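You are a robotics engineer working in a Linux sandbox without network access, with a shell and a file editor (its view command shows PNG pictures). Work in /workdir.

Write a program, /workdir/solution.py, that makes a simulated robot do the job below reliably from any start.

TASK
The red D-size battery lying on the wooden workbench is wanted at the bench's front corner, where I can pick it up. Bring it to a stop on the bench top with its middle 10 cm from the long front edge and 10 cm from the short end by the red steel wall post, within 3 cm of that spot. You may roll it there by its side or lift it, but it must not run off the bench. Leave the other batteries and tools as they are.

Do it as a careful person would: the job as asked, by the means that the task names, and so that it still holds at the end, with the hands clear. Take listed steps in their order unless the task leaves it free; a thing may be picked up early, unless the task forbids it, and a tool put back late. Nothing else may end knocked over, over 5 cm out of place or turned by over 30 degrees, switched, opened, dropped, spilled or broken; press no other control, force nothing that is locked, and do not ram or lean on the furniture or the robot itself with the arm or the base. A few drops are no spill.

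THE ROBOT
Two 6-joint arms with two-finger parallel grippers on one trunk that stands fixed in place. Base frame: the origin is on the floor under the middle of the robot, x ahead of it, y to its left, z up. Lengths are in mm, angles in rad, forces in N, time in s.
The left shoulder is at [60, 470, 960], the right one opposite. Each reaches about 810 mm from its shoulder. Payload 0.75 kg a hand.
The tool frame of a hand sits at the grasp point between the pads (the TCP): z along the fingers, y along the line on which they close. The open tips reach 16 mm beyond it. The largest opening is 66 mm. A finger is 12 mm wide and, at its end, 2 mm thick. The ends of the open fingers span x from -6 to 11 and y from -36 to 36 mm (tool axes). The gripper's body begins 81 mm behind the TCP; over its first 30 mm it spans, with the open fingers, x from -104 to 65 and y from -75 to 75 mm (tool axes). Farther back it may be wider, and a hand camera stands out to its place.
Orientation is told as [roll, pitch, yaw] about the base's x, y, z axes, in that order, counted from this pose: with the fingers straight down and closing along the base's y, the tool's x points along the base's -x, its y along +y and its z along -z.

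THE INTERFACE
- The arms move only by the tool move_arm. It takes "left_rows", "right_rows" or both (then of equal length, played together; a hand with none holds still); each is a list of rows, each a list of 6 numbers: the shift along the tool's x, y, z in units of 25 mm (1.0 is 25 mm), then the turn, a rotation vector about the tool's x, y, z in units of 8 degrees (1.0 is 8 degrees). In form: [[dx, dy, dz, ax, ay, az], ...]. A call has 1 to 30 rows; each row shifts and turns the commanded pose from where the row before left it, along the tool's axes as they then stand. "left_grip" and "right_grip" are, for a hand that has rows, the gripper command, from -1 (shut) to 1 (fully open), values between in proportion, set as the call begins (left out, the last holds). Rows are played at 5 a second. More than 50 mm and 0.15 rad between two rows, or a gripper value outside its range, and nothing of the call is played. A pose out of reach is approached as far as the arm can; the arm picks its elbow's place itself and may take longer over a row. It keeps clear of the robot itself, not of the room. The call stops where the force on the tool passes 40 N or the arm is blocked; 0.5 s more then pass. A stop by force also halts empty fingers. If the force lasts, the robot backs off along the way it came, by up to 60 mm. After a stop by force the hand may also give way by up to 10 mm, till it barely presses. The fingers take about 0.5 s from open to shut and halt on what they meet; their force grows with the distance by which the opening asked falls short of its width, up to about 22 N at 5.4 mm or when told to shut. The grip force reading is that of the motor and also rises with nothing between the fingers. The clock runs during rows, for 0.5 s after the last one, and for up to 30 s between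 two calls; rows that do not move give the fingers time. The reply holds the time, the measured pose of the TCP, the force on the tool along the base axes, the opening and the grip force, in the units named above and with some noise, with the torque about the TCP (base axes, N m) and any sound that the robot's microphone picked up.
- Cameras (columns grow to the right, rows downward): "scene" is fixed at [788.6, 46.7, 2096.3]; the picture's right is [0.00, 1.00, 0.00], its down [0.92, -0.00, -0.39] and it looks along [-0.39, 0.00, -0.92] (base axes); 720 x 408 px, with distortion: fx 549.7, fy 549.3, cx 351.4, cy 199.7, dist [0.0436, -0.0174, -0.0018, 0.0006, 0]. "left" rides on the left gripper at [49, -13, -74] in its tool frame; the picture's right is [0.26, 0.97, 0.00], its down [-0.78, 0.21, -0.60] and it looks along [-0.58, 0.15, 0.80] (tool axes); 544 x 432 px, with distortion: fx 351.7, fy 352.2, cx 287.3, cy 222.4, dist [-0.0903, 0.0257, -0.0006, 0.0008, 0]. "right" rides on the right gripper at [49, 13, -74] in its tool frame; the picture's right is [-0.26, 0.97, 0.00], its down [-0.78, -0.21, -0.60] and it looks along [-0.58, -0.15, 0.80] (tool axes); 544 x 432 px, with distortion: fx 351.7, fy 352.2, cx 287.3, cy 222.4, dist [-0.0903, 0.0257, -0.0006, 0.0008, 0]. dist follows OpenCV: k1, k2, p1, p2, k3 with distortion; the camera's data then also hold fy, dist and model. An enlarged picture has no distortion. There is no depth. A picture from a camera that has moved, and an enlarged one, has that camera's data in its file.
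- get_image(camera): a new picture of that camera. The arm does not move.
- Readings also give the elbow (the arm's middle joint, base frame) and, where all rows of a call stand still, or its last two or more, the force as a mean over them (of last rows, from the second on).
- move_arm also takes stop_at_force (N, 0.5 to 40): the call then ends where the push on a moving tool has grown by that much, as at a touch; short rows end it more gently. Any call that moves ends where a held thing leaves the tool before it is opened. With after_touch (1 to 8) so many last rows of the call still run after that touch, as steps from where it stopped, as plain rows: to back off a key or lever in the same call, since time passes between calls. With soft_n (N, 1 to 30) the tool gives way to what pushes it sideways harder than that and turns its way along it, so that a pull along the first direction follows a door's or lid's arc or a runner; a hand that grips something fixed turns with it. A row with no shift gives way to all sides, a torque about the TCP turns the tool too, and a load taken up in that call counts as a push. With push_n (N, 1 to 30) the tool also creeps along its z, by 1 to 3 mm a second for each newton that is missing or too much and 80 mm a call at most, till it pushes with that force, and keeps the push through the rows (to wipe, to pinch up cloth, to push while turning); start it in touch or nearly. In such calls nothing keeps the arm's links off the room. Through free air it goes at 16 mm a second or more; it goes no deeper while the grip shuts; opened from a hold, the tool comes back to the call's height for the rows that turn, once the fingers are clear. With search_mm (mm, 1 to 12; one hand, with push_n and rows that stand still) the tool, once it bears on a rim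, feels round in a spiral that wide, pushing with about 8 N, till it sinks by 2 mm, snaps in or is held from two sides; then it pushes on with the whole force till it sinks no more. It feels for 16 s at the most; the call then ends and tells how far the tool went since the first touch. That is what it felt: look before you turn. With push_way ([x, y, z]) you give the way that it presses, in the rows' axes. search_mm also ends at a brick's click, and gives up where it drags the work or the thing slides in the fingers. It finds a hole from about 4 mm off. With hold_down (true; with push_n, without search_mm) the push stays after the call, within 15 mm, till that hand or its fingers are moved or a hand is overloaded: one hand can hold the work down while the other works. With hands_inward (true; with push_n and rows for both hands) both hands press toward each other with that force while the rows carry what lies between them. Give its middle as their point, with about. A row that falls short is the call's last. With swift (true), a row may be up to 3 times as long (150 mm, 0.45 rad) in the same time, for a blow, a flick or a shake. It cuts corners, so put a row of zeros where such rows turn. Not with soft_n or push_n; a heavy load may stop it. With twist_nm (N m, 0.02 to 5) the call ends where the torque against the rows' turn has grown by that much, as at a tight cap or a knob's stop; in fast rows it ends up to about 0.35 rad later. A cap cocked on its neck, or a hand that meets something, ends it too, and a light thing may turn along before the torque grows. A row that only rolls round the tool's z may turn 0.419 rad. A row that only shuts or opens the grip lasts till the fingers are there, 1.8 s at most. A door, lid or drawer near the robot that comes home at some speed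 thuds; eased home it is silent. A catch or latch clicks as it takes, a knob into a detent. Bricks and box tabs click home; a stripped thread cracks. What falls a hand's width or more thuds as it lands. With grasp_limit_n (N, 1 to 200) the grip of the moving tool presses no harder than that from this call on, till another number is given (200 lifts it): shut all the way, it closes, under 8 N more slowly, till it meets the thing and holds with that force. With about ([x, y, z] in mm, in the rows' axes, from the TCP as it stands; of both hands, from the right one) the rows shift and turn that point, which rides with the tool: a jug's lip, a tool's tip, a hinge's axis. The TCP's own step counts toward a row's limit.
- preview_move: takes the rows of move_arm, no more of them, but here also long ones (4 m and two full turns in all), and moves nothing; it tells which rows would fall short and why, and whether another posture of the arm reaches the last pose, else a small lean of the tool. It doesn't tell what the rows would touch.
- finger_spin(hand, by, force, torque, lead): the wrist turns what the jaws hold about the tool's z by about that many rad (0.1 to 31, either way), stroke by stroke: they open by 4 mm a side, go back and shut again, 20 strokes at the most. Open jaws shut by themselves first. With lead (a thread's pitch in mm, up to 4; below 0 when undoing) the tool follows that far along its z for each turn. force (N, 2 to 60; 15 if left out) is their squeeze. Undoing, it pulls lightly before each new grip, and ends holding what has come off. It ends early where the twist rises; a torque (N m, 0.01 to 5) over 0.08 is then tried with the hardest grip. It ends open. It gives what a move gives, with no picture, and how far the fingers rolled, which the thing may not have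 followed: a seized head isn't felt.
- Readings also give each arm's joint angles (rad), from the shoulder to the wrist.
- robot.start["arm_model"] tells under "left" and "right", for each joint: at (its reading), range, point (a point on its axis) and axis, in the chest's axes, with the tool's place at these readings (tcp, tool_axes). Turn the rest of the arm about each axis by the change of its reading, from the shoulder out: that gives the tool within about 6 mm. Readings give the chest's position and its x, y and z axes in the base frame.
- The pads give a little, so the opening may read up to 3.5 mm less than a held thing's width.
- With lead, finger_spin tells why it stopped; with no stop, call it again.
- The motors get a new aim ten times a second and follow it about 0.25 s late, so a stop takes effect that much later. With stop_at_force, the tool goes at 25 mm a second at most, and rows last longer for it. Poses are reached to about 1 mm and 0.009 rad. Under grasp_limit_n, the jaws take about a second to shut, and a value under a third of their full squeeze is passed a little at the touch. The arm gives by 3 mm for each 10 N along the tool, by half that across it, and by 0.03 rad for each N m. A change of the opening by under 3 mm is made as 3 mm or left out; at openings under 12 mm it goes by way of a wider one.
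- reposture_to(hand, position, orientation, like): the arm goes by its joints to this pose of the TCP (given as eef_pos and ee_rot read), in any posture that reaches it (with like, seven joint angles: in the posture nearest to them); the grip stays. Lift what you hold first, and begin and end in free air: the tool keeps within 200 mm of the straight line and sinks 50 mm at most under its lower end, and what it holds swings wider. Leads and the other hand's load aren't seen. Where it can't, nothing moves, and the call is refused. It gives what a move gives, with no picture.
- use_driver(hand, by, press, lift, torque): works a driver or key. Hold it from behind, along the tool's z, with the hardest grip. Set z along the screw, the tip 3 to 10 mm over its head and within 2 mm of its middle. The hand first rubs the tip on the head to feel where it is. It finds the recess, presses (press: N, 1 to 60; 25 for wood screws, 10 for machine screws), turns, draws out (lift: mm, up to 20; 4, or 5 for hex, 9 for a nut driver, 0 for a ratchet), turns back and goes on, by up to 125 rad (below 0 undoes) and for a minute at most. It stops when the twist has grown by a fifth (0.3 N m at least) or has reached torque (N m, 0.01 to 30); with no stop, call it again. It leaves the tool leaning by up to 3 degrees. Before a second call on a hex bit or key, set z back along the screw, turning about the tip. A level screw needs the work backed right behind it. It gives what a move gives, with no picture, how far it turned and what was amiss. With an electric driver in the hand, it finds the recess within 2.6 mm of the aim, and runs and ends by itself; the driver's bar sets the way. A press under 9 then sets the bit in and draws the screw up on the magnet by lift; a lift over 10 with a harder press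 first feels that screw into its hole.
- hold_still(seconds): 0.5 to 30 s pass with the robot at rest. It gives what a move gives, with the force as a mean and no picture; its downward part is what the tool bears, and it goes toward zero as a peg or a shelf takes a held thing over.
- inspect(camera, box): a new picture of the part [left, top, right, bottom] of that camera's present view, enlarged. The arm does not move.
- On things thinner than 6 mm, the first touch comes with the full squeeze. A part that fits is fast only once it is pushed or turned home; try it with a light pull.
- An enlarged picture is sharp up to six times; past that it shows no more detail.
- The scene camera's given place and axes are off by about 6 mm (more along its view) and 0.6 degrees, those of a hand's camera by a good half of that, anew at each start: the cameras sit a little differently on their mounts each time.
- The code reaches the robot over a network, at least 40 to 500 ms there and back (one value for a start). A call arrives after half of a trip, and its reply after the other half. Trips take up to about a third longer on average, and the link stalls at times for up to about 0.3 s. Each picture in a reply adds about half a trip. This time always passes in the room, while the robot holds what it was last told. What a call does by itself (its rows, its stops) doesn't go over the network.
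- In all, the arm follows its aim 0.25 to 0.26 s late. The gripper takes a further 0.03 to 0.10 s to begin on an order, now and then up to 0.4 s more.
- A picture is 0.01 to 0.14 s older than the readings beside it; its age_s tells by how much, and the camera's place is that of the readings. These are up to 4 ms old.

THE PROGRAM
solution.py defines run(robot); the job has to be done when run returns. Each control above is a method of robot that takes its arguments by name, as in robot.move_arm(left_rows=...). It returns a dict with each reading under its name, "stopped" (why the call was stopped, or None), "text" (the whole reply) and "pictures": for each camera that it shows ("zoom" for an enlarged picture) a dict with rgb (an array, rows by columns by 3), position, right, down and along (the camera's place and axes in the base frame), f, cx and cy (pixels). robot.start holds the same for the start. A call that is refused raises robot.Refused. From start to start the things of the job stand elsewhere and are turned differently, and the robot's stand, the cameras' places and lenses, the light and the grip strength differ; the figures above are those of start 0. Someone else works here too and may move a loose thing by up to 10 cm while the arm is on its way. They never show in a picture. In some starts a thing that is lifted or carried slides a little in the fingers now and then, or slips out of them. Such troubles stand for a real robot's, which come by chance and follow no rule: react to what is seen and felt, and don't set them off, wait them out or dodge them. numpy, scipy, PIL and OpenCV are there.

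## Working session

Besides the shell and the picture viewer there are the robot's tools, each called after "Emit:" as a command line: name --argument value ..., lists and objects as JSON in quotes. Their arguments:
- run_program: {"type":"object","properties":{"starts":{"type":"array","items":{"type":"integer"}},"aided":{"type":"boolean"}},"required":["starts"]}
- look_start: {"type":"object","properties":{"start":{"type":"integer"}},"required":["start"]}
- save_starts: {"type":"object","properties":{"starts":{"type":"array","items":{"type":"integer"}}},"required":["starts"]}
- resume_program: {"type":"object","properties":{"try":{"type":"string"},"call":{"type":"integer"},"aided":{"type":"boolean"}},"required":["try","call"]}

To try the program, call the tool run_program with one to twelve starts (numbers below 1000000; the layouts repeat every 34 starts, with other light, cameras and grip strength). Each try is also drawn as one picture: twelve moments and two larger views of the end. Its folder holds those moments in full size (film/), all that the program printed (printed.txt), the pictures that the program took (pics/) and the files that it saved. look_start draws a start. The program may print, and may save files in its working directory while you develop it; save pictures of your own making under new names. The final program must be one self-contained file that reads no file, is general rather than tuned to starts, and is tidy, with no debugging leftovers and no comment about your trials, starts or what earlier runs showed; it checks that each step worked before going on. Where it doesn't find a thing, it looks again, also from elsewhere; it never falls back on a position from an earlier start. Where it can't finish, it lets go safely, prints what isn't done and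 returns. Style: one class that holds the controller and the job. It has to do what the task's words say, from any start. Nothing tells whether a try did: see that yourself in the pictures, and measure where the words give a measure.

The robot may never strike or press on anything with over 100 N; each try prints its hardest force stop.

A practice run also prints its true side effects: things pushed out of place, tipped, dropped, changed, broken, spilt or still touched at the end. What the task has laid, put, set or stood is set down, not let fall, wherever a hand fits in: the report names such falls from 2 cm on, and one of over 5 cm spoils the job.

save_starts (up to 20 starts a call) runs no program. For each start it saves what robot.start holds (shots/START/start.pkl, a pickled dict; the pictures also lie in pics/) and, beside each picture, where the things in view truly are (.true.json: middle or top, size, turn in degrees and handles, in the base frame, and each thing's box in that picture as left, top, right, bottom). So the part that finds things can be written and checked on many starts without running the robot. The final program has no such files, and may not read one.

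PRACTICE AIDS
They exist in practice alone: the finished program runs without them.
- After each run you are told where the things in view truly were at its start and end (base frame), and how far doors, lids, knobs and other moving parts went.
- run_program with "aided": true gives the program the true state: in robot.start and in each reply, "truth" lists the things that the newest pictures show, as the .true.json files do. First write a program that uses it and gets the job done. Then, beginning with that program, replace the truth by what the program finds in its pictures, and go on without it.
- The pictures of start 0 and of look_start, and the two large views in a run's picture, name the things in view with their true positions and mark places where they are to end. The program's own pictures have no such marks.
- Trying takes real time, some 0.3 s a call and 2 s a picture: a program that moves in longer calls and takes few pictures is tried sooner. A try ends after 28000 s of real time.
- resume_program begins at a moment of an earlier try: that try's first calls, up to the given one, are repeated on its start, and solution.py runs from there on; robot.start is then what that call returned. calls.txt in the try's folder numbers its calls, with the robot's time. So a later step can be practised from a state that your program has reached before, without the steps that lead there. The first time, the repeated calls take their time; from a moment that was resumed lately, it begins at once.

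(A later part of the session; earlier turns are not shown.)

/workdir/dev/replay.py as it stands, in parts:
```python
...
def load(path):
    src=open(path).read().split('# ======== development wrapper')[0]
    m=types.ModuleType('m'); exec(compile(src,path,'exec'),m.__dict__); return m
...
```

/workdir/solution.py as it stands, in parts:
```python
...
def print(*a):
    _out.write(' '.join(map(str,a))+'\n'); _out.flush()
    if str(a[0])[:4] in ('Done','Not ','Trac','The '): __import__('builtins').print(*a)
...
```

```bash
cd /workdir; sed -n 330,640p src/main.py
```

```text
    def _match_grain(self, views, step, search, half=20):
        """Pixels at which one of these views and any other view show the same patch of wood."""
        ticks = np.arange(-search * step, 330.0, step)
        cells = self._from_bench(ticks[:, None], ticks[None, :])
        grains = [(view, *self._grain(view, cells)) for view in views + self.wood_views]
        starts = range(search, len(ticks) - 2 * half - search, half)
        size, matches = 2 * half + 1, []
        for (one, grain, wood), (other, other_grain, other_wood) in combinations(grains, 2):
            if one.arm is not views[0].arm:
                break
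            here, there = [], []
            for row, column in product(starts, starts):
                patch = np.s_[row:row + size, column:column + size]
                if not (other_wood[row + half, column + half] and wood[patch].all()):
                    continue
                window = other_grain[row - search:row + size + search, column - search:column + size + search]
                shift = self._peak(cv2.matchTemplate(window, grain[patch], cv2.TM_CCOEFF_NORMED))
                if shift is not None:
                    here.append(cells[row + half, column + half])
                    there.append(here[-1] + self.bench.axes[:, :2] @ (shift - search) * step)
            if here:
                matches.append(Record(one=one, other=other, here=self._project(one, np.array(here)),
                                      there=self._project(other, np.array(there))))
        return matches

    def _grain(self, view, cells):
        rgb, _ = self._sample(view, cells)
        shade = np.log(rgb.sum(axis=2) + 12)
        grain = cv2.GaussianBlur(shade, (0, 0), 1) - cv2.GaussianBlur(shade, (0, 0), 5)
        wood = (self._wood_votes(view, cells) > 0) & (np.linalg.norm(cells - view.eye, axis=2) < 360)
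        wood = cv2.morphologyEx(wood.astype(np.uint8), cv2.MORPH_CLOSE, np.ones((5, 5)))
        wood = cv2.erode(wood, np.ones((9, 9))) > 0
        return np.clip(grain, -0.05, 0.05) * wood, wood

    @staticmethod
    def _peak(score):
        """Where a clear maximum lies, to a fraction of a cell."""
        row, column = np.unravel_index(score.argmax(), score.shape)
        if score[row, column] < 0.65 or not 0 < min(row, column) <= max(row, column) < len(score) - 1:
            return None
        low, top, high = np.array([score[row - 1:row + 2, column], score[row, column - 1:column + 2]]).T
        return np.array([row, column]) + (low - high) / (2 * (low + high - 2 * top) - 1e-9)

    # ---------------------------------------------------------------- finding the battery

    def _survey(self):
        """Look for the battery with the scene camera, both arms drawn back."""
        for _ in range(2):
            battery = self._battery_in_scene(self._scene_view(), height_doubt=0.5)
            if battery is not None:
                return battery
        return None

    def _battery_in_scene(self, view, height_doubt):
        """Enlarge each red patch on the bench, nearest the spot first, till one is the battery."""
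        self.scene = view
        size, half = np.array(view.clear.shape[::-1]), np.array([60, 34])
        for blob in sorted(self._red_blobs(view), key=self._miss)[:5]:
            middle = np.clip(self._project(view, blob.centre), half, size - half).astype(int)
            reply = self.robot.inspect(camera="scene", box=np.r_[middle - half, middle + half].tolist())
            battery = self._battery_in(self._view(reply["pictures"]["zoom"]), height_doubt, 1.3)
            if battery is not None:
                self._hide(view, battery)
                return battery
        return None

    def _align_scene(self, shift):
        """Correct the scene camera by a hand's view of the battery, unless that has clearly moved."""
        shift = np.r_[shift[:2], 0.0]
        if np.linalg.norm(shift) < SCENE_DOUBT:
            self.scene_shift = self.scene_shift + shift
            self.scene.eye = self.scene.eye + shift

    def _search_by_hand(self):
        """Scan the bench with the cameras of both hands."""
        for arm in self._arms_by_nearness():
            for along, back in ((100, 120), (100, 240), (100, 360), (220, 300), (220, 150)):
                place = self._from_bench(along, back)
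                if np.linalg.norm(place - arm.shoulder) < 780:
                    self._calibrate(arm)
                    battery = self._look_over(arm, place, spins=(0,))
                    if battery is not None:
                        return battery
        raise RuntimeError("it is nowhere to be seen")

    def _look_over(self, arm, place, spins=(0, 40, -40)):
        """Look down on a place from several sides, following up any red patch seen near it."""
        spins, height, follow_ups = list(spins), VIEW_HEIGHT, 2
        while spins:
            self._travel(arm, self._view_pose(arm, place, height, spins[0]), trim=False)
            view = self._hand_view(arm)
            battery = self._look(arm, view)
            if battery is not None:
                return battery
            leads = [blob.centre for blob in self._red_blobs(view)
                     if 12 < np.linalg.norm((blob.centre - place)[:2]) < 160]
            if leads and follow_ups:
                place, follow_ups = min(leads, key=lambda lead: np.linalg.norm(lead - place)), follow_ups - 1
            else:
                spins, height = spins[1:], VIEW_HEIGHT + 45
        return None

    def _look(self, arm, view=None):
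        view = view or self._hand_view(arm)
        battery = self._battery_in(view, 1.0, 0.9)
        if battery is not None:
            self._hide(view, battery)
            self.close_views.append(view)
        return battery

    def _still_there(self, arm, battery):
        """True if the hand's camera sees the red sleeve where it was."""
        view = self._hand_view(arm)
        sleeve = self._rims(view, battery.centre, battery.yaw, (-23, -8, 7), share=0.7)
        rgb, seen = self._sample(view, sleeve[None])
        return (self._redness(rgb[seen]) > RED).sum() >= 0.45 * seen.sum()

    @staticmethod
    def _redness(rgb):
        """High for red, also under a white sheen; low for brown, orange and yellow."""
        red, green, blue = np.moveaxis(rgb, -1, 0)
        return red - green - np.abs(green - blue)

    def _red_blobs(self, view):
        """Red patches on the bench that are no larger than the battery's sleeve."""
        redness = self._redness(cv2.GaussianBlur(view.rgb, (0, 0), 0.7))
        level = self.bench.origin[2] + RADIUS
        joined = cv2.morphologyEx((redness > RED).astype(np.uint8), cv2.MORPH_CLOSE, np.ones((5, 5)))
        _, labels, stats, middles = cv2.connectedComponentsWithStats(joined)
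        blobs = []
        for label in 1 + np.flatnonzero(stats[1:, cv2.CC_STAT_AREA] > 40):
            patch = labels == label
            centre = self._on_level(view, middles[label], level)
            scale = (centre - view.eye) @ view.axes[2] / view.f
            distance = min(np.linalg.norm(centre - arm.shoulder) for arm in self.arms)
            if scale < 0.05 or distance > SEARCH_RANGE or self._on_bench(centre)[:2].min() < -20:
                continue
            mask = (patch & (redness > 0.33 * np.percentile(redness[patch], 90))).astype(np.uint8)
            lettering = cv2.getStructuringElement(cv2.MORPH_ELLIPSE, (2 * int(3 / scale) + 1,) * 2)
            mask = ndimage.binary_fill_holes(cv2.morphologyEx(mask, cv2.MORPH_CLOSE, lettering))
            if 250 < mask.sum() * scale ** 2 < 2600:
                blobs.append(Record(centre=centre, mask=mask.astype(np.uint8), scale=scale))
        return blobs

    def _battery_in(self, view, height_doubt, worst_fit):
        """The red patch, if any, that has the outline of the sleeve and a white band beside it."""
        fits = [fit for blob in self._red_blobs(view) for fit in self._fit_sleeve(view, blob, height_doubt)]
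        fits = [fit for fit in fits if fit.misfit < worst_fit and fit.banded]
        return max(fits, key=lambda fit: np.log(fit.whiteness + 1) - fit.misfit, default=None)

    def _fit_sleeve(self, view, blob, height_doubt):
        """Fit the sleeve's outline to a red patch, starting from several directions."""
        outside, inside = (np.maximum(cv2.distanceTransform(mask, cv2.DIST_L2, 5) - 0.5, 0)
                           for mask in (1 - blob.mask, blob.mask))
        distance = (outside - inside) * blob.scale
        sleeve_red = np.median(view.rgb[blob.mask > 0, 0])

        def residuals(values):
            rims = self._rims(view, values[:3], values[3], SLEEVE).reshape(2, -1, 3)
            sides = np.linspace(rims[0, [0, -1]], rims[1, [0, -1]], 11)[1:-1]
            pixels = self._project(view, np.r_[rims[:, 3:-3].reshape(-1, 3), sides.reshape(-1, 3)])
            gaps = ndimage.map_coordinates(distance, pixels.T[::-1], order=1, mode="nearest")
            return np.r_[gaps, (values[2] - blob.centre[2]) / height_doubt]

        for yaw in np.arange(0, 360, 45) * DEG:
            start = blob.centre - np.mean(SLEEVE) * self._turn("Z", yaw)[:, 0]
            fit = least_squares(lambda step: residuals(np.r_[start, yaw] + step), np.zeros(4),
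                                loss="soft_l1", f_scale=0.7, x_scale=[5, 5, 5, 0.2], max_nfev=30)
            centre, heading = start + fit.x[:3], yaw + fit.x[3]
            band = self._sample(view, self._rims(view, centre, heading, WHITE_BAND, share=0.8)[None])[0][0]
            red, green, blue = np.median(band, axis=0)
            yield Record(centre=centre, yaw=heading, misfit=np.abs(fit.fun).mean(),
                         banded=blue > 0.65 * red and green > 0.6 * sleeve_red,
                         whiteness=blue + np.percentile(band[:, 2], 10))

    @staticmethod
    def _rims(view, centre, yaw, stations, radius=RADIUS, share=1.0):
        """Points on the battery's side that faces the camera, at stations along its axis."""
        axis = np.array([np.cos(yaw), np.sin(yaw), 0.0])
        toward = view.eye - centre
        toward = toward - axis * (toward @ axis)
        distance = np.linalg.norm(toward)
        angles = np.linspace(-share, share, 15)[:, None] * np.arccos(min(radius / distance, 1.0))
        arc = (np.cos(angles) * toward + np.sin(angles) * np.cross(axis, toward)) * radius / distance
        return centre + np.concatenate([arc + station * axis for station in stations])

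    def _hide(self, view, battery):
        """Take the battery out of a view, so that it is not mapped as an obstacle."""
        pad = 3.0 if view.arm else 7.0
        ends = (-HALF_LENGTH - pad, HALF_LENGTH + pad)
        front = self._rims(view, battery.centre, battery.yaw, ends, RADIUS + pad)
        self._blank(view, self._project(view, np.r_[front, 2 * battery.centre - front]))

    # ---------------------------------------------------------------- pictures

    def _view(self, picture, arm=None):
        """A picture without distortion, with its camera's place and the part that can be used."""
        f, middle = picture["f"], np.array([picture["cx"], picture["cy"]])
        ideal = np.array([[f, 0, middle[0]], [0, f, middle[1]], [0, 0, 1]])
        lens = ideal.copy()
        lens[1, 1] = picture.get("fy", f)
        rgb = np.asarray(picture["rgb"], np.float32)
        distortion = np.array(picture.get("dist", [0] * 5), float)
        rgb = cv2.undistort(np.dstack([rgb, np.ones_like(rgb[..., 0])]), lens, distortion, None, ideal)
        eye = np.array(picture["position"]) + (0 if arm else self.scene_shift)
        axes = np.array([picture[name] for name in ("right", "down", "along")])
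        return Record(rgb=rgb[..., :3].copy(), clear=(rgb[..., 3] > 0.99).astype(np.uint8),
                      f=f, middle=middle, eye=eye, axes=axes, arm=arm)

    def _scene_view(self):
        for arm in self.arms:
            self._tuck(arm)
        return self._view(self.robot.get_image(camera="scene")["pictures"]["scene"])

    def _hand_view(self, arm):
        view = self._view(self.robot.get_image(camera=arm.name)["pictures"][arm.name], arm)
        position, axes = self._read_pose(arm)
        for side in (-1, 1):
            finger = position + self._finger(self._gap(arm), side, pad=5.0) @ axes.T
            self._blank(view, self._project(view, finger))
        view.joints = self._joints(arm) - arm.zero
        view.in_tool = ((view.eye - position) @ axes, view.axes @ axes)
        self._place_camera(view)
        return view

    def _place_camera(self, view):
        """Put a hand's camera where the calibration says that it was."""
        arm, (eye, axes) = view.arm, view.in_tool
        position, tool = self._forward(arm, view.joints + arm.zero)
        view.eye = position + tool @ (eye + arm.mount[:3])
        view.axes = axes @ (tool @ Rotation.from_rotvec(arm.mount[3:]).as_matrix()).T

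    @staticmethod
    def _blank(view, pixels):
        cv2.fillConvexPoly(view.clear, cv2.convexHull(np.round(pixels).astype(np.int32)), 0)

    @staticmethod
    def _project(view, points):
        local = (points - view.eye) @ view.axes.T
        return np.clip(view.middle + view.f * local[..., :2] / np.maximum(local[..., 2:], 1.0), -3e4, 3e4)

    @staticmethod
    def _on_level(view, pixels, level):
        rays = (pixels - view.middle) / view.f @ view.axes[:2] + view.axes[2]
        return view.eye + rays * (level - view.eye[2]) / rays[..., 2:]

    def _sample(self, view, cells):
        pixels = self._project(view, cells).astype(np.float32)
        return (cv2.remap(view.rgb, pixels, None, cv2.INTER_LINEAR),
                cv2.remap(view.clear, pixels, None, cv2.INTER_NEAREST) > 0)

    def _tint(self, view, cells):
        """Warmth and redness of the cells, both free of brightness, and which cells are seen."""
        rgb, seen = self._sample(view, cells)
        red, green, blue = np.moveaxis(np.log(cv2.GaussianBlur(rgb, (0, 0), 0.8) + 4), 2, 0)
        return np.dstack([1.5 * green - blue - 0.5 * red, red - green]), seen

    def _learn_wood(self, camera, views):
        ticks = np.arange(30.0, 260.0, 4.0)
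        samples = [self._tint(view, self._from_bench(ticks[:, None], ticks[None, :])) for view in views]
        self.wood[camera] = np.median(np.concatenate([tint[seen] for tint, seen in samples]), axis=0)

    def _wood_votes(self, view, cells):
        """Up to 1 where a cell has the colour of the bench, down to -1 where not, 0 where unseen."""
        tint, seen = self._tint(view, cells)
        warmth, redness = np.moveaxis(tint - self.wood[view.arm.name if view.arm else "scene"], 2, 0)
        margin = np.minimum.reduce([warmth + 0.09, 0.22 - warmth, 0.16 - np.abs(redness)])
        return np.clip(margin / 0.04, -1, 1) * seen

    # ---------------------------------------------------------------- planning

    def _map_room(self):
        """Return a function that tells how far points are from the clutter and the post."""
        step = 1.5
        ticks = np.arange(0.0, 600.0, step)
        cells = self._from_bench(ticks[:, None], ticks[None, :])
        taken = self._wood_votes(self.scene, cells) < 0
        if self.close_views:
            votes = np.array([self._wood_votes(view, cells) for view in self.close_views[-3:]])
            taken = np.where(votes.any(axis=0), votes.max(axis=0) <= 0, taken)
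        taken[:16] = taken[:, :16] = False
        taken = cv2.morphologyEx(taken.astype(np.uint8), cv2.MORPH_OPEN, np.ones((7, 7)))
        outside, inside = (cv2.distanceTransform(mask, cv2.DIST_L2, 5) for mask in (1 - taken, taken))
        distance = np.minimum(outside - inside, 200) * step

        def room(points):
            local = self._on_bench(points)
            index = np.clip(np.round(local[..., :2] / step), 0, len(ticks) - 1).astype(int)
            clutter = np.maximum(distance[index[..., 0], index[..., 1]], local[..., 2] - CLUTTER_HEIGHT)
            return np.minimum(clutter, self._post_room(points))
        return room

    def _post_room(self, points):
        local = self._on_bench(points)
        return np.maximum(local[..., 0] - POST_ZONE[0], POST_ZONE[1] - local[..., 1])

    def _plan(self, battery):
        """Choose the hand, the grip, the place to set the battery down and the way there."""
        room = self._map_room()
        options = []
        for arm, pitch in product(self.arms, GRIP_PITCHES):
            grips = self._grips(arm, battery, self._turn("Y", -pitch * DEG) @ FINGERS_DOWN, room)
            if not grips:
                continue
            plan = min(grips, key=lambda option: option.cost)
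            plan.place, cost = self._placing(plan, battery, room)
            plan.cost += cost + 0.25 * pitch + (0 if arm.calibrated else 12)
            if plan.place is not None:
                options.append(plan)
        if not options:
```

```bash
cd /workdir; sed -n 640,960p src/main.py; cat src/dev.sh; ls runs | tail -20
```

```text
        if not options:
            raise RuntimeError("neither hand can reach it")
        plan = min(options, key=lambda option: option.cost)
        plan.route = self._route(plan, battery, room)
        return plan

    def _grips(self, arm, battery, tilt, room):
        """All grips on the battery's sides at one tilt of the hand that the arm can make."""
        axis = self._turn("Z", battery.yaw)[:, 0]
        grips = []
        for end, skew, slide, gap in product((0, 180), GRIP_SKEWS, GRIP_SLIDES, GRIP_GAPS):
            if gap < 2 * RADIUS / np.cos(skew * DEG) + 20 * np.tan(abs(skew) * DEG) + 9:
                continue
            axes = self._turn("Z", battery.yaw + (end + skew) * DEG) @ tilt
            hand = self._hand(gap) @ axes.T
            level = self.bench.origin[2] + max(RADIUS, TIP_HEIGHT - hand[:, 2].min())
            grip = (np.r_[battery.centre[:2], level] + slide * axis, axes)
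            near = self._backed(grip)
            strain = self._strain(arm, near, grip)
            if strain == np.inf:
                continue
            sweep = np.linspace(grip[0], near[0], 4)[:, None] + hand
            cost = (6 * max(0.0, 9 - room(sweep).min()) + 1.2 * abs(skew) + 0.6 * abs(slide)
                    + 0.3 * (MAX_GAP - gap) + 1.2 * strain + 4 * abs(self._inverse(arm, grip)[5])
                    - 5 * self._is_near(arm, near))
            grips.append(Record(arm=arm, grip=grip, gap=gap, cost=cost))
        return grips

    def _placing(self, plan, battery, room):
        """The pose that lays the battery on the spot, or as near it as this grip reaches."""
        offset, hand = plan.grip[0] - battery.centre, self._hand(max(plan.gap, RELEASE_GAPS[-1]))
        spots = sorted(product((0, -8, -25, -45), (0, 8, 35, 70)), key=np.linalg.norm)
        best = (None, np.inf)
        for shortfall in spots:
            miss = np.linalg.norm(shortfall)
            base_cost = miss if miss < CLOSE_ENOUGH - 4 else 40 + 0.2 * miss
            middle = self._from_bench(*(SPOT + shortfall))
            if base_cost >= best[1] or miss > max(0.0, self._miss(battery) - CLOSE_ENOUGH / 2):
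                break
            for angle in np.arange(-120, 121, 15):
                turn = self._turn("Z", angle * DEG)
                place = (np.r_[(middle + turn @ offset)[:2], plan.grip[0][2]], turn @ plan.grip[1])
                cost = base_cost + 0.05 * abs(angle)
                if cost < best[1]:
                    cost += 1.2 * self._strain(plan.arm, self._backed(place), place)
                    cost += 6 * max(0.0, 12 - room(place[0] + hand @ place[1].T).min())
                    best = min(best, (place, cost), key=lambda option: option[1])
        return best

    def _route(self, plan, battery, room):
        """The low way with most room: straight or round the clutter, and only else over it."""
        (start, start_axes), (end, end_axes) = plan.grip, plan.place
        axis = self._turn("Z", battery.yaw)
        outline = np.array(list(product((-HALF_LENGTH, 0, HALF_LENGTH), (-RADIUS, RADIUS), (-RADIUS,))))
        load = np.r_[self._hand(2 * RADIUS), (battery.centre + outline @ axis.T - start) @ start_axes]
        vias = [(start + end) / 2] + [start + reach * self._turn("Z", angle)[:, 0]
                                      for reach in (50, 110) for angle in np.arange(0, 360, 30) * DEG]
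        halfway = self._line(plan.grip, plan.place, 2)[0][1]
        routes = []
        for lift, via, axes in product((CARRY_HEIGHT, CLUTTER_HEIGHT + 6), vias, (halfway, start_axes)):
            route = [(position + lift * UP, turn) for position, turn in (plan.grip, (via, axes), plan.place)]
            poses = self._line(route[0], route[1], 8) + self._line(route[1], route[2], 12)
            points = np.array([position + load @ turn.T for position, turn in poses])
            edge = self._on_bench(np.array([position for position, _ in poses]))[:, :2].min(axis=1)
            cost = (np.maximum(0, 14 - room(points).min(axis=1)).sum() + np.maximum(0, 45 - edge).sum()
                    + sum(min(30, 0.1 * self._strain(plan.arm, pose)) for pose in poses[::2])
                    + 0.1 * (np.linalg.norm(via - start) + np.linalg.norm(end - via)) + 3 * lift)
            routes.append((cost, route))
        return min(routes, key=lambda option: option[0])[1]

    def _view_pose(self, arm, place, height, spin, tilt=0, roll=0):
        """A pose that points the hand at a place on the bench, leaning out as far as it must."""
        place = np.r_[place[:2], self.bench.origin[2]]
        outward = self._turn("Z", np.arctan2(*(place - arm.shoulder)[1::-1]))
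        for effort in range(0, 220, 5):
            lean, short = min(effort, 30), 2 * max(effort - 30, 0)
            axes = outward @ self._turn("YXZ", -(tilt + lean) * DEG, roll * DEG, spin * DEG) @ FINGERS_DOWN
            position = place + axes[:, 2] * height / axes[2, 2] - short * outward[:, 0]
            intrusion = 15 - self._post_room(position + self._hand(MAX_GAP) @ axes.T).min()
            pose = (position - max(0.0, intrusion) * self.bench.axes[:, 1], axes)
            if self._strain(arm, pose) < 3:
                return pose
        raise RuntimeError(f"the {arm.name} hand cannot look at the bench")

    @staticmethod
    def _backed(pose, height=NEAR_HEIGHT):
        """The pose drawn back along the fingers till it is so much higher."""
        position, axes = pose
        return position + axes[:, 2] * height / axes[2, 2], axes

    @staticmethod
    def _finger(gap, side, pad=0.0):
        share = np.linspace(0, 1, 8)[:, None]
        tip = np.array([[x, y, 16 + pad] for x in (-6 - pad, 11 + pad) for y in (-pad, 3 + pad)])
        root = np.array([[x, y, -60] for x in (-16 - pad, 24 + pad) for y in (-pad, 30 + pad)])
        points = (tip + share[..., None] * (root - tip)).reshape(-1, 3)
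        return (points + [0, gap / 2, 0]) * [1, side, 1]

    def _hand(self, gap):
        """Points on the fingers, the front of the gripper's body and the camera, in tool axes."""
        body = product(np.linspace(-104, 65, 7), np.linspace(-75, 75, 7), [-81])
        camera = product((38, 68), (-35, 0, 35), [-66])
        return np.r_[self._finger(gap, -1), self._finger(gap, 1), list(body), list(camera)]

    # ---------------------------------------------------------------- the arms

    def _describe_arm(self, name):
        model = self.state["arm_model"][name]
        chain = np.array([model["point"][1], model["point"][3], model["point"][5], model["tcp"]])
        shoulder = chain[0] + self.state["chest position"]
        return Record(name=name, shoulder=shoulder, told_shoulder=shoulder,
                      links=np.linalg.norm(np.diff(chain, axis=0), axis=1),
                      zero=np.zeros(6), mount=np.zeros(6), slack=np.zeros(6), calibrated=False, tucked=False)

    @staticmethod
    def _turn(order, *angles):
        return Rotation.from_euler(order, angles if len(angles) > 1 else angles[0]).as_matrix()

    def _forward(self, arm, joints):
        upper = self._turn("ZY", joints[0], joints[1])
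        fore = self._turn("ZY", joints[0], joints[1] + joints[2])
        axes = fore @ self._turn("ZYZ", *joints[3:])
        return arm.shoulder + arm.links @ [upper[:, 2], fore[:, 2], axes[:, 2]], axes

    def _inverse(self, arm, pose):
        upper, fore, tool = arm.links
        wrist = pose[0] - tool * pose[1][:, 2] - arm.shoulder
        span = min(np.linalg.norm(wrist), 0.997 * (upper + fore))
        heading = np.arctan2(wrist[1], wrist[0])
        shoulder = (np.arctan2(np.hypot(*wrist[:2]), wrist[2])
                    - np.arccos((upper ** 2 + span ** 2 - fore ** 2) / (2 * upper * span)))
        elbow = np.arccos((span ** 2 - upper ** 2 - fore ** 2) / (2 * upper * fore))
        in_forearm = self._turn("ZY", heading, shoulder + elbow).T @ pose[1]
        return np.r_[heading, shoulder, elbow, Rotation.from_matrix(in_forearm).as_euler("ZYZ")]

    def _strain(self, arm, *poses):
        """Degrees by which the elbow is straighter than is easy; infinite out of reach."""
        strain = 0.0
        for pose in poses:
            span = np.linalg.norm(pose[0] - arm.links[2] * pose[1][:, 2] - arm.shoulder)
            if not 150 < span < np.cos(LEAST_BEND / 2) * arm.links[:2].sum():
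                return np.inf
            joints = self._inverse(arm, pose) - arm.zero
            if np.any((joints < JOINT_LOW) | (joints > JOINT_HIGH)):
                return np.inf
            strain = max(strain, (EASY_BEND - joints[2]) / DEG)
        return strain

    def _read_pose(self, arm):
        """The pose as the robot tells it, without the calibration."""
        axes = self._turn("xyz", *self.state[f"{arm.name}_ee_rot"]) @ FINGERS_DOWN
        return np.array(self.state[f"{arm.name}_eef_pos"], float), axes

    def _joints(self, arm):
        position, axes = self._read_pose(arm)
        return self._inverse(arm, (position + arm.shoulder - arm.told_shoulder, axes)) + arm.zero

    def _pose(self, arm):
        return self._forward(arm, self._joints(arm))

    @staticmethod
    def _apart(one, other):
        return np.linalg.norm(other[0] - one[0]), Rotation.from_matrix(one[1].T @ other[1]).magnitude()

    def _is_near(self, arm, pose, distance=12.0, angle=7 * DEG):
        shift, turn = self._apart(self._pose(arm), pose)
        return shift < distance and turn < angle

    @staticmethod
    def _line(start, end, steps):
        turn = Rotation.from_matrix(start[1].T @ end[1]).as_rotvec()
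        return [(start[0] + share * (end[0] - start[0]),
                 start[1] @ Rotation.from_rotvec(share * turn).as_matrix())
                for share in np.arange(1, steps + 1) / steps]

    def _gap(self, arm):
        return self.state[f"{arm.name}_finger_gap"]

    def _holding(self, arm):
        return HOLDING_GAPS[0] < self._gap(arm) < HOLDING_GAPS[1]

    def _set_gap(self, arm, gap):
        if abs(self._gap(arm) - gap) > 1.5:
            order = {f"{arm.name}_rows": [[0.0] * 6] * 2, f"{arm.name}_grip": float(2 * gap / MAX_GAP - 1)}
            self.state = self.robot.move_arm(**order)

    def _wait(self, seconds):
        self.state = self.robot.hold_still(seconds=seconds)

    def _tuck(self, arm, heading=None):
        """Draw the hand in toward its shoulder, high above the bench; there it can swing freely."""
        if heading is None:
            if arm.tucked:
                return
            heading = self._joints(arm)[0]
        turn = self._turn("Z", heading)
        self._swing(arm, (arm.shoulder + turn @ [TUCK_RADIUS, 0, TUCK_HEIGHT], turn @ FINGERS_DOWN))
        arm.tucked = True

    def _travel(self, arm, pose, trim=True):
        """Go through free air to a pose over the bench, with the other arm out of the way."""
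        for other in self.arms:
            if other is not arm:
                self._tuck(other)
        if arm.tucked:
            self._tuck(arm, self._inverse(arm, pose)[0])
            arm.tucked = False
        self._swing(arm, pose)
        if trim and not self._is_near(arm, pose, 8, 3 * DEG):
            self._glide(arm, pose, 6)

    def _swing(self, arm, pose):
        """Move by the joints, in a slight arch so that the hand comes to the pose from above."""
        def arch():
            start, end = self._joints(arm), self._inverse(arm, pose)
            shift, _ = self._apart(self._pose(arm), pose)
            steps = int(max(shift / 14, np.abs(end - start).sum() / 0.09)) + 2
            time = np.arange(1, steps + 1) / steps
            share = 0.7 * time + 0.3 * np.sin(time * np.pi / 2) ** 2
            path = start + share[:, None] * (end - start)
            path[:, 1] -= min(0.05, 0.004 * (steps - 2)) * np.sin(np.pi * share)
            return path

        if not self._drive(arm, arch):
            raise RuntimeError(f"the {arm.name} arm met something on its way")

    def _glide(self, arm, pose, step, trim=False):
        """Move in a straight line, then trim the pose if asked; False if the move was stopped."""
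        def line():
            shift, turn = self._apart(self._pose(arm), pose)
            steps = int(max(shift / step, turn / 0.06)) + 1
            return [self._inverse(arm, waypoint) for waypoint in self._line(self._pose(arm), pose, steps)]

        for _ in range(4 if trim else 1):
            if not self._drive(arm, line):
                return False
            error = self._pose(arm)[0] - pose[0]
            if np.hypot(*error[:2]) < 2.5 and -4.5 < error[2] < 2.5:
                break
        return True

    def _drive(self, arm, make_path):
        """Follow a path; go on after a force stop only if a nearly straight arm was still moving."""
        for _ in range(12):
            elbow = self._joints(arm)[2]
            if self._follow(arm, make_path()):
                return True
            bend = self._joints(arm)[2]
            by_friction = bend < EASY_BEND + 4 * DEG and abs(bend - elbow) > 1.5 * DEG
            if not (by_friction and "limit" in self.state["stopped"]):
                break
        return False

    def _follow(self, arm, path):
        """Lead the joints along a path, each aimed ahead by its dead band; False if stopped."""
        for first in range(0, len(path), 29):
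            joints = self._joints(arm)
            position, axes = self._forward(arm, joints - arm.zero + arm.slack)
            rows = []
            for target in path[first:first + 29]:
                play = JOINT_PLAY + PLAY_PER_REACH * np.hypot(*(position - arm.shoulder)[:2])
                arm.slack = np.clip(arm.slack + TAKE_UP * (target - joints), -play, play)
                joints = target
                aim, aim_axes = self._forward(arm, joints - arm.zero + arm.slack)
                turn = Rotation.from_matrix(axes.T @ aim_axes).as_rotvec()
                rows.append(np.r_[(aim - position) @ axes / 25, turn / (8 * DEG)].tolist())
                position, axes = aim, aim_axes
            self.state = self.robot.move_arm(**{f"{arm.name}_rows": rows + [[0.0] * 6]})
            if self.state["stopped"]:
                arm.slack = np.zeros(6)
                return False
        return True


def run(robot):
    BatteryJob(robot).run()
cd /workdir/src && python - <<'P'
m=open('main.py').read(); spy=open('spy.py').read()
spy=spy.replace("import pickle, time, traceback","import pickle, time, traceback\n_out=open('trace.txt','w')\ndef print(*a):\n    _out.write(' '.join(map(str,a))+'\\n'); _out.flush()\n    if str(a[0])[:4] in ('Done','Not ','Trac','The '): __import__('builtins').print(*a)")
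open('/workdir/solution.py','w').write(m+spy)
P
017_start33
018_start2
018_start7
019_start20
019_start33
019_start9
020_start1
020_start31
020_start32
021_start34
021_start35
021_start37
021_start45
021_start48
021_start55
021_start63
021_start67
022_start15
022_start2
022_start27
```

```bash
cd /workdir; ls runs/022_start2 runs/022_start2/film; cat runs/022_start2/printed.txt; head -30 runs/022_start2/calls.txt; head -40 runs/022_start2/trace.txt; cat src/spy.py
```

```text
runs/022_start2:
calls.txt
film
film.png
log.pkl
pics
printed.txt
solution.py
trace.txt

runs/022_start2/film:
00_0s.png
01_0s.png
02_5s.png
03_5s.png
04_5s.png
05_5s.png
06_5s.png
07_5s.png
08_5s.png
09_5s.png
10_8s.png
11_8s.png
Not done: the battery is not known to lie on the corner spot (the left arm met something on its way).
1 2.6 s move_arm
2 4.5 s move_arm
3 4.6 s get_image
4 4.9 s get_image
5 8.3 s move_arm
rough None (array([272.5,  97.5, 920. ]), np.float64(0.0))
rough None (array([272.5,  97.5, 920. ]), np.float64(0.0))
   !! 5 stopped in row 13 (left hand): the arm was blocked (upper arm on something outside); the commanded pose is now the measured one 
Not done: the battery is not known to lie on the corner spot (the left arm met something on its way).


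# ======== development wrapper ========
import pickle, time, traceback
np.set_printoptions(suppress=True, linewidth=220, precision=1)
class Spy:
    def __init__(s, robot): s.r=robot; s.start=robot.start; s.Refused=robot.Refused; s.log=[('start',{},robot.start)]
    def __getattr__(s, n):
        def f(**kw):
            r=getattr(s.r,n)(**kw); s.log.append((n,kw,r))
            if r.get('stopped') or 'out of reach' in r['text']: print('   !!',len(s.log)-1,r.get('stopped'),'REACH' if 'out of reach' in r['text'] else '')
            return r
        return f
def trace(job):
    J=job; rb=job.robot
    def truth():
        for n,k,r in rb.log[::-1]:
            for t in r.get('truth',[]):
                if t['name']=='d-size battery' and t['centre'][2]<948: return np.array(t['centre']),t['yaw']
            if 'truth' in r and r.get('pictures'): break
    def bat(b): return None if b is None else f"{b.centre} uv {J._on_bench(b.centre)} yaw {np.degrees(b.yaw)%360:.0f} fit {b.misfit:.2f} white {b.whiteness:.0f} truth {truth()}"
    def wrap(name,show):
        f=getattr(J,name)
        def g(*a,**k):
            t=time.process_time(); r=f(*a,**k); m=show(r,*a,**k)
            if m is not False: print(f"[{len(rb.log)-1:3d} {J.state['t']:5.0f}s cpu{time.process_time()-t:4.1f}] {name}",m)
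            return r
        setattr(J,name,g)
    ang=lambda: round(float(np.degrees(np.arctan2(*J.bench.axes[1::-1,0]))),2)
    wrap('_find_bench',lambda r:f"{J.bench.origin} {ang()} {J.wood}")
    wrap('_measure_corner',lambda r:f"{J.bench.origin} {ang()} goal {J._from_bench(*SPOT)}")
    wrap('_fit_hand',lambda r,arm,v:f"{arm.name} {r} zero {np.degrees(arm.zero)} mount {arm.mount[:3]} {np.degrees(arm.mount[3:])} shoulder {arm.shoulder-arm.told_shoulder} level {J.bench.origin[2]:.1f}")
    wrap('_match_grain',lambda r,v,st,se:False if se>6 else f"{sum(len(m.here) for m in r)} across {sum(len(m.here) for m in r if m.one.arm is not m.other.arm)}")
    wrap('_battery_in',lambda r,v,*a:f"{v.arm.name if v.arm else 'scene'} {bat(r)}")
    wrap('_plan',lambda r,b:f"{r.arm.name} cost {r.cost:.0f} gap {r.gap} tilt {np.degrees(np.arccos(min(1,-r.grip[1][2,2]))):.0f} roll {np.degrees(np.arcsin(r.grip[1][2,1])):.0f} skew {(np.degrees(np.arctan2(-r.grip[1][0,1],r.grip[1][1,1])-b.yaw)+90)%180-90:.0f} grip {r.grip[0]} q {np.degrees(J._inverse(r.arm,r.grip))} place {J._on_bench(r.place[0])} via {J._on_bench(r.route[1][0])}")
    wrap('_glide',lambda r,arm,pose,*a,**k:f"{r} to h={J._on_bench(pose[0])[2]:.0f} err {J._pose(arm)[0]-pose[0]} {np.degrees(J._apart(J._pose(arm),pose)[1]):.1f} gap {J._gap(arm)}")
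    wrap('_align_scene',lambda r,d:f'{d} -> {J.scene_shift}')
    wrap('_still_there',lambda r,*a:r)
    wrap('_set_gap',lambda r,arm,g:f"{g:.0f} -> {J._gap(arm)}")
def run(robot):
    spy=Spy(robot); job=BatteryJob(spy); trace(job)
    try: job.run()
    except Exception: traceback.print_exc(); print(traceback.format_exc())
    finally: pickle.dump(spy.log,open('log.pkl','wb'))
```

View /workdir/runs/022_start2/film.png

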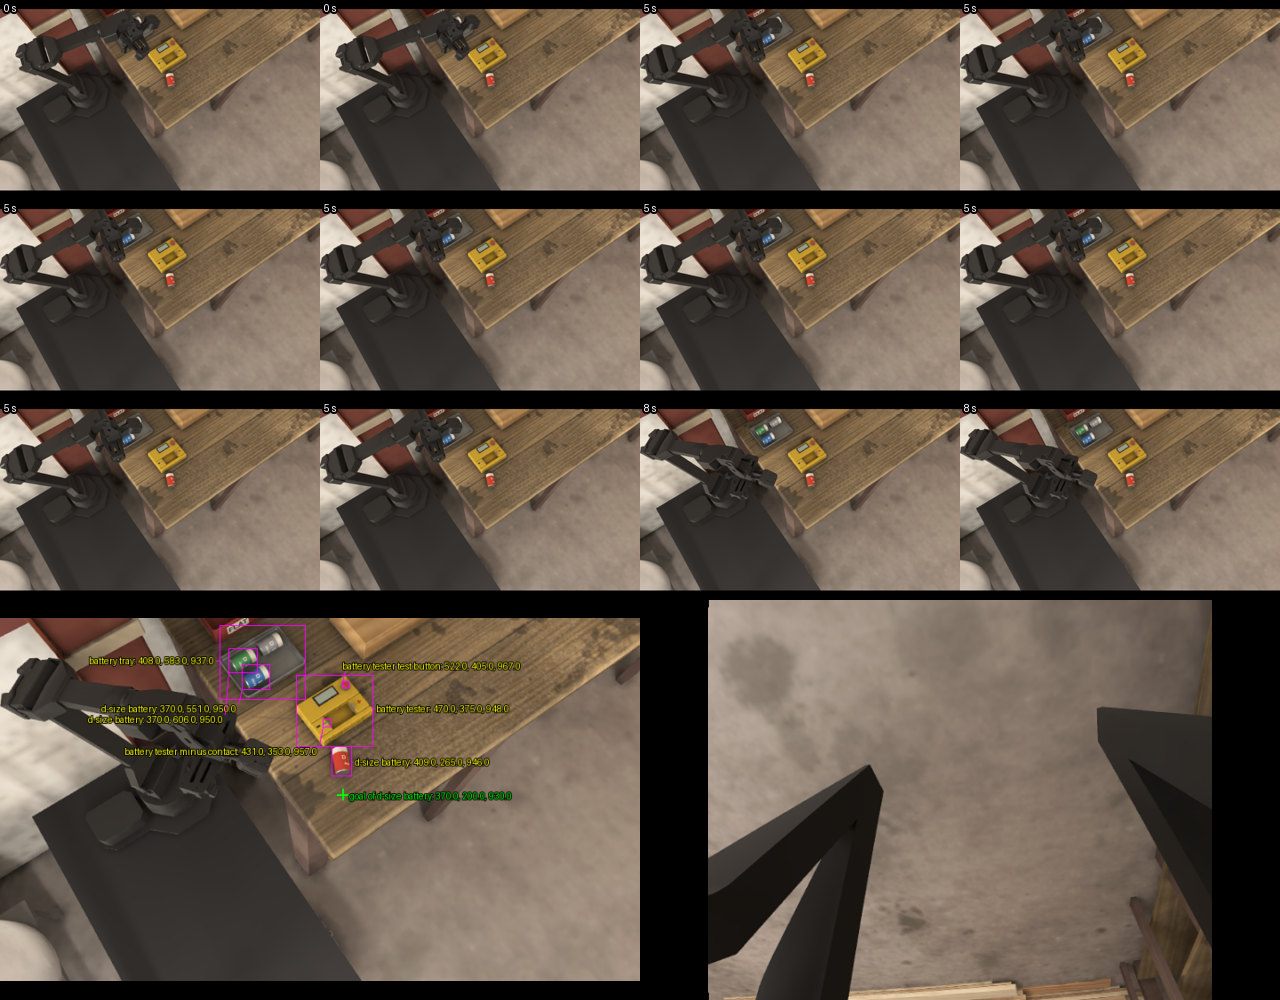

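```bash
cd /workdir; python - <<'P'
import pickle
for s in (2,15,27):
    L=pickle.load(open(f'runs/022_start{s}/log.pkl','rb'))
    print('== start',s)
    for i,(n,k,r) in enumerate(L[:10]):
        print(i,n,r.get('stopped'),[ (a,r[a+'_eef_pos'],r[a+'_joint angles'],r[a+'_elbow']) for a in ('left','right') if n=='start' or a+'_rows' in k])
    m=L[0][2]['arm_model']['left']; print(m['range'])
P
```

```text
== start 2
0 start None [('left', [327.1, 402.1, 1086.1], [0.248, -0.267, 0.0, 1.77, 0.002, 1.649, 0.248], [39.1, 475.1, 1265.1]), ('right', [299.8, -469.9, 1157.5], [-0.002, -0.337, 0.0, 1.588, 0.002, 1.901, 0.003], [17.1, -470.1, 1263.0])]
1 move_arm None [('left', [254.3, 420.4, 1129.3], [0.248, -0.492, 0.0, 1.805, 0.002, 1.831, 0.007], [-26.1, 492.1, 1253.1])]
2 move_arm None [('right', [262.0, -470.3, 1128.9], [-0.003, -0.489, 0.0, 1.805, 0.002, 1.827, -0.002], [-27.9, -470.1, 1253.0])]
3 get_image None []
4 get_image None []
5 move_arm stopped in row 13 (left hand): the arm was blocked (upper arm on something outside); the commanded pose is now the measured one [('left', [169.6, 312.8, 1138.2], [0.974, -0.539, 0.0, 1.806, -0.012, 1.833, 0.009], [2.0, 555.1, 1248.0])]
[[-3.05433, 3.05433], [-1.81514, 1.22173], [0.0, 0.0], [0.03491, 3.10669], [-3.05433, 3.05433], [-1.8326, 2.19911], [-3.05433, 3.05433]]
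== start 15
0 start None [('left', [396.8, 469.6, 1133.4], [0.002, -0.038, 0.0, 1.37, -0.002, 1.822, 0.002], [108.0, 469.9, 1262.0]), ('right', [281.5, -216.0, 1136.7], [0.853, -0.037, 0.0, 1.356, 0.002, 1.833, 0.853], [91.9, -433.1, 1262.0])]
1 move_arm None [('left', [259.3, 471.3, 1131.6], [-0.003, -0.499, 0.0, 1.803, -0.003, 1.831, -0.005], [-31.9, 469.8, 1252.1])]
2 move_arm None [('right', [190.9, -319.9, 1130.4], [0.853, -0.497, 0.0, 1.805, 0.0, 1.833, 0.003], [0.1, -539.0, 1252.0])]
3 get_image None []
4 get_image None []
5 move_arm None [('left', [126.0, 280.9, 1125.6], [1.244, -0.487, 0.0, 1.815, -0.01, 1.829, 0.005], [32.2, 553.0, 1253.0])]
6 move_arm None [('left', [169.1, 153.2, 1226.7], [1.239, 0.072, 0.0, 0.89, 0.0, 2.14, 0.766], [85.9, 393.0, 1254.9])]
7 move_arm None [('left', [179.3, 129.0, 1225.1], [1.236, 0.195, 0.0, 0.724, -0.003, 2.19, 0.937], [98.0, 360.0, 1242.9])]
8 get_image None []
9 move_arm None [('left', [132.9, 259.2, 1161.9], [1.237, -0.415, 0.0, 1.635, 0.002, 1.883, 0.164], [38.0, 533.1, 1259.2])]
[[-3.05433, 3.05433], [-1.81514, 1.22173], [0.0, 0.0], [0.03491, 3.10669], [-3.05433, 3.05433], [-1.8326, 2.19911], [-3.05433, 3.05433]]
== start 27
0 start None [('left', [279.2, 80.6, 1084.0], [1.059, 0.339, 0.0, 1.028, -0.002, 1.789, 1.058], [136.3, 334.0, 1223.0]), ('right', [304.6, -181.4, 1122.8], [0.867, 0.101, 0.0, 1.234, 0.0, 1.82, 0.867], [117.9, -402.1, 1253.2])]
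1 move_arm None [('left', [164.9, 282.5, 1136.8], [1.063, -0.45, 0.0, 1.749, -0.002, 1.829, 0.079], [21.8, 537.2, 1256.0])]
2 move_arm None [('left', [158.7, 295.9, 1130.5], [1.054, -0.496, 0.0, 1.805, 0.002, 1.831, -0.003], [15.1, 548.9, 1252.0])]
3 move_arm None [('right', [188.7, -318.1, 1130.3], [0.869, -0.501, 0.0, 1.806, 0.0, 1.831, 0.007], [1.0, -539.8, 1252.0])]
4 get_image None []
5 get_image None []
6 move_arm None [('left', [124.9, 282.7, 1129.8], [1.239, -0.501, 0.0, 1.81, -0.003, 1.831, -0.002], [29.9, 556.8, 1252.0])]
7 move_arm None [('left', [171.3, 155.3, 1225.8], [1.23, 0.066, 0.0, 0.902, 0.0, 2.136, 0.759], [86.0, 395.1, 1254.9])]
8 move_arm None [('left', [180.6, 124.5, 1224.4], [1.234, 0.213, 0.0, 0.7, 0.002, 2.194, 0.969], [99.9, 355.0, 1240.9])]
9 get_image None []
[[-3.05433, 3.05433], [-1.81514, 1.22173], [0.0, 0.0], [0.03491, 3.10669], [-3.05433, 3.05433], [-1.8326, 2.19911], [-3.05433, 3.05433]]
```

```bash
cd /workdir; ls runs/022_start2/pics; python - <<'P'
import pickle,numpy as np
c=pickle.load(open('dev/corners.pkl','rb'))
print(type(c)); 
for k in sorted(c): print(k,c[k])
P
ls dev; cat dev/score.py
```

```text
000_left.json
000_left.png
000_right.json
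000_right.png
000_scene.json
000_scene.png
003_scene.json
003_scene.png
004_scene.json
004_scene.png
<class 'dict'>
0 (array([269.3463345 , -51.25044021]), np.float64(-0.7853981633974483), array([568., 152., 946.]), -88.0)
1 (array([207.24755538, -60.72384046]), np.float64(-0.7853981633974483), array([493.,  69., 946.]), 73.0)
2 (array([270.83035714,  95.26785714]), np.float64(0.0), array([409., 265., 946.]), 63.0)
3 (array([233.71416295, -83.4125552 ]), np.float64(-0.7853981633974483), array([501., 105., 946.]), 91.0)
4 (array([319.80203046,  87.58908046]), np.float64(0.0), array([413., 272., 946.]), -23.0)
5 (array([ 263.2360605 , -119.05296265]), np.float64(-0.7853981633974483), array([478., -56., 946.]), -130.0)
6 (array([227.74305725, -97.33521714]), np.float64(-0.7853981633974483), array([427.,  24., 946.]), 154.0)
7 (array([263.47280436, -47.71346097]), np.float64(-0.7853981633974483), array([470., -21., 946.]), 91.0)
8 (array([ 269.27873628, -126.87625854]), np.float64(-0.7853981633974483), array([491., -42., 946.]), 79.0)
9 (array([217.5       ,  75.01492537]), np.float64(0.0), array([345., 308., 946.]), -144.0)
10 (array([226.73605109, -86.19684682]), np.float64(-0.7853981633974483), array([438.,  34., 946.]), -56.0)
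11 (array([296.87981025, -92.19638633]), np.float64(-0.7853981633974483), array([542.,  -9., 946.]), -55.0)
12 (array([259.375     , 102.36781609]), np.float64(0.0), array([349., 333., 946.]), -39.0)
13 (array([ 255.54694157, -125.5415243 ]), np.float64(-0.7853981633974483), array([534., -81., 946.]), 3.0)
14 (array([ 268.99698411, -123.18989421]), np.float64(-0.7853981633974483), array([460., -51., 946.]), -49.0)
15 (array([ 290.45178571, -157.92321429]), np.float64(-0.7853981633974483), array([489., -75., 946.]), -70.0)
16 (array([ 274.87815087, -127.71166846]), np.float64(-0.7853981633974483), array([480., -67., 946.]), -32.0)
17 (array([ 337.18935035, -133.68868986]), np.float64(-0.7853981633974483), array([468., -28., 946.]), -158.0)
18 (array([269.31170717, -54.1784454 ]), np.float64(-0.7853981633974483), array([464.,   4., 946.]), -92.0)
19 (array([ 273.01213035, -116.05955503]), np.float64(-0.7853981633974483), array([457., -45., 946.]), 44.0)
20 (array([237.77141204, -77.80266204]), np.float64(-0.7853981633974483), array([525.,  -8., 946.]), 45.0)
21 (array([ 255.88003031, -128.48555446]), np.float64(-0.7853981633974483), array([548.,  60., 946.]), 58.0)
22 (array([ 271.55359687, -126.0906339 ]), np.float64(-0.7853981633974483), array([495.,  10., 946.]), -38.0)
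23 (array([274.55769231,  89.90909091]), np.float64(0.0), array([328., 331., 946.]), 10.0)
24 (array([212.40473292, -81.73266299]), np.float64(-0.7853981633974483), array([454.,  26., 946.]), -113.0)
25 (array([250.19433574, -57.19443857]), np.float64(-0.7853981633974483), array([553.,  19., 946.]), 128.0)
26 (array([ 248.14464769, -123.96824717]), np.float64(-0.7853981633974483), array([535.,  82., 946.]), 9.0)
27 (array([269.8229994 , -63.29343335]), np.float64(-0.7853981633974483), array([420.,  23., 946.]), 75.0)
28 (array([ 263.35516921, -127.87380275]), np.float64(-0.7853981633974483), array([481., -11., 946.]), 24.0)
29 (array([ 306.53625685, -157.93790989]), np.float64(-0.7853981633974483), array([512.,   8., 946.]), 176.0)
30 (array([227.55683054, -77.41006616]), np.float64(-0.7853981633974483), array([506., -58., 946.]), 153.0)
31 (array([279.3030303 ,  52.61417323]), np.float64(0.0), array([370., 271., 946.]), 24.0)
32 (array([264.57615381,  63.43193003]), np.float64(0.0), array([320., 278., 946.]), 92.0)
33 (array([238.35899683, -73.15020562]), np.float64(-0.7853981633974483), array([508.,  91., 946.]), -94.0)
a.png
b.png
camerr.py
corner0.py
corners.pkl
det0.pkl
det1.pkl
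f_left.png
f_right.png
fing.py
fing2.py
geo.py
hands.png
he0.py
he1.py
he2.py
he_007_start2.png
he_007_start29.png
he_007_start30.png
m_007_start2.png
m_007_start29.png
m_007_start30.png
masks.png
mount_007_start2.pkl
mount_007_start29.pkl
mount_007_start30.pkl
ov.py
ov2.py
post.png
post.py
post2.py
rect.png
rectc.png
replay.py
s14.png
s3.py
s31.png
s33.png
score.py
sheet.py
sheet0.png
sheet18.png
sheet2.py
sheet27.png
sheet9.png
slack.pkl
sleeve.py
t_bat.py
t_cal.py
t_cal2.py
t_cal3.py
t_cmd.py
t_cmd2.py
t_corner.py
t_det.py
t_force.py
t_h.py
t_h2.py
t_mask.py
t_plan.py
t_plan0.py
t_slack.py
t_slack2.py
t_slack3.py
t_trim.py
v_007_start2.png
v_007_start29.png
v_007_start30.png
import pickle,numpy as np,sys,glob,re,os
np.set_printoptions(suppress=True,precision=0,linewidth=200)
for d in sorted(sum((glob.glob(f'/workdir/runs/{a}*') for a in sys.argv[1:]),[]),key=lambda d:(d.split('/')[-1][:3],int(d.split('start')[-1]))):
    if not os.path.exists(d+'/log.pkl'): print(d,'no log'); continue
    L=pickle.load(open(d+'/log.pkl','rb')); T={}; B=[]
    for i,(n,k,r) in enumerate(L):
        for t in r.get('truth',[]):
            T.setdefault(t['name'],t)
    yaw=T.get('battery tester',T.get('nailing block',{'yaw':-45}))['yaw']
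    a=np.radians(yaw); R=np.array([[np.cos(a),-np.sin(a)],[np.sin(a),np.cos(a)]]); corner=None
    for k,uv in (('nailing block',(460,420)),('left nail',(390,420)),('main bench top',(880,400))):
        if k in T and corner is None: corner=np.array(T[k].get('centre',T[k].get('top')))[:2]-R@uv
    if corner is None: corner=pickle.load(open('/workdir/dev/corners.pkl','rb'))[int(d.split('start')[-1])%34][0]; note='~'
    else: note=''
    tester=T.get('battery tester')
    tray=np.array(T['battery tray']['centre'][:2]) if 'battery tray' in T else np.array([9e9,9e9])
    for i,(n,k,r) in enumerate(L):
        for t in r.get('truth',[]):
            if t['name']=='d-size battery' and np.linalg.norm(np.array(t['centre'][:2])-tray)>62: B.append((i,np.r_[(np.array(t['centre'][:2])-corner)@R,t['centre'][2]-946.5],t['yaw']-yaw))
    tr=open(d+'/trace.txt').read()
    grips=len(re.findall(r'_set_gap 0 ->',tr)); cal=re.findall(r'_fit_hand (\w+) (\w+)',tr)
    jumps=[(b[0],round(float(np.linalg.norm(b[1]-a[1])))) for a,b in zip(B,B[1:]) if np.linalg.norm(b[1]-a[1])>3]
    print(d.split('/')[-1],'yaw',yaw,'from',B[0][1][:2],int(B[0][2]%360),'to',note,B[-1][1][:2],'MISS %.0f'%np.linalg.norm(B[-1][1][:2]-100),'grips',grips,[c[0][0]+c[1][0] for c in cal],'calls',len(L),'stops',tr.count('!!'),'|',tr.strip().split('\n')[-1][:60])
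```

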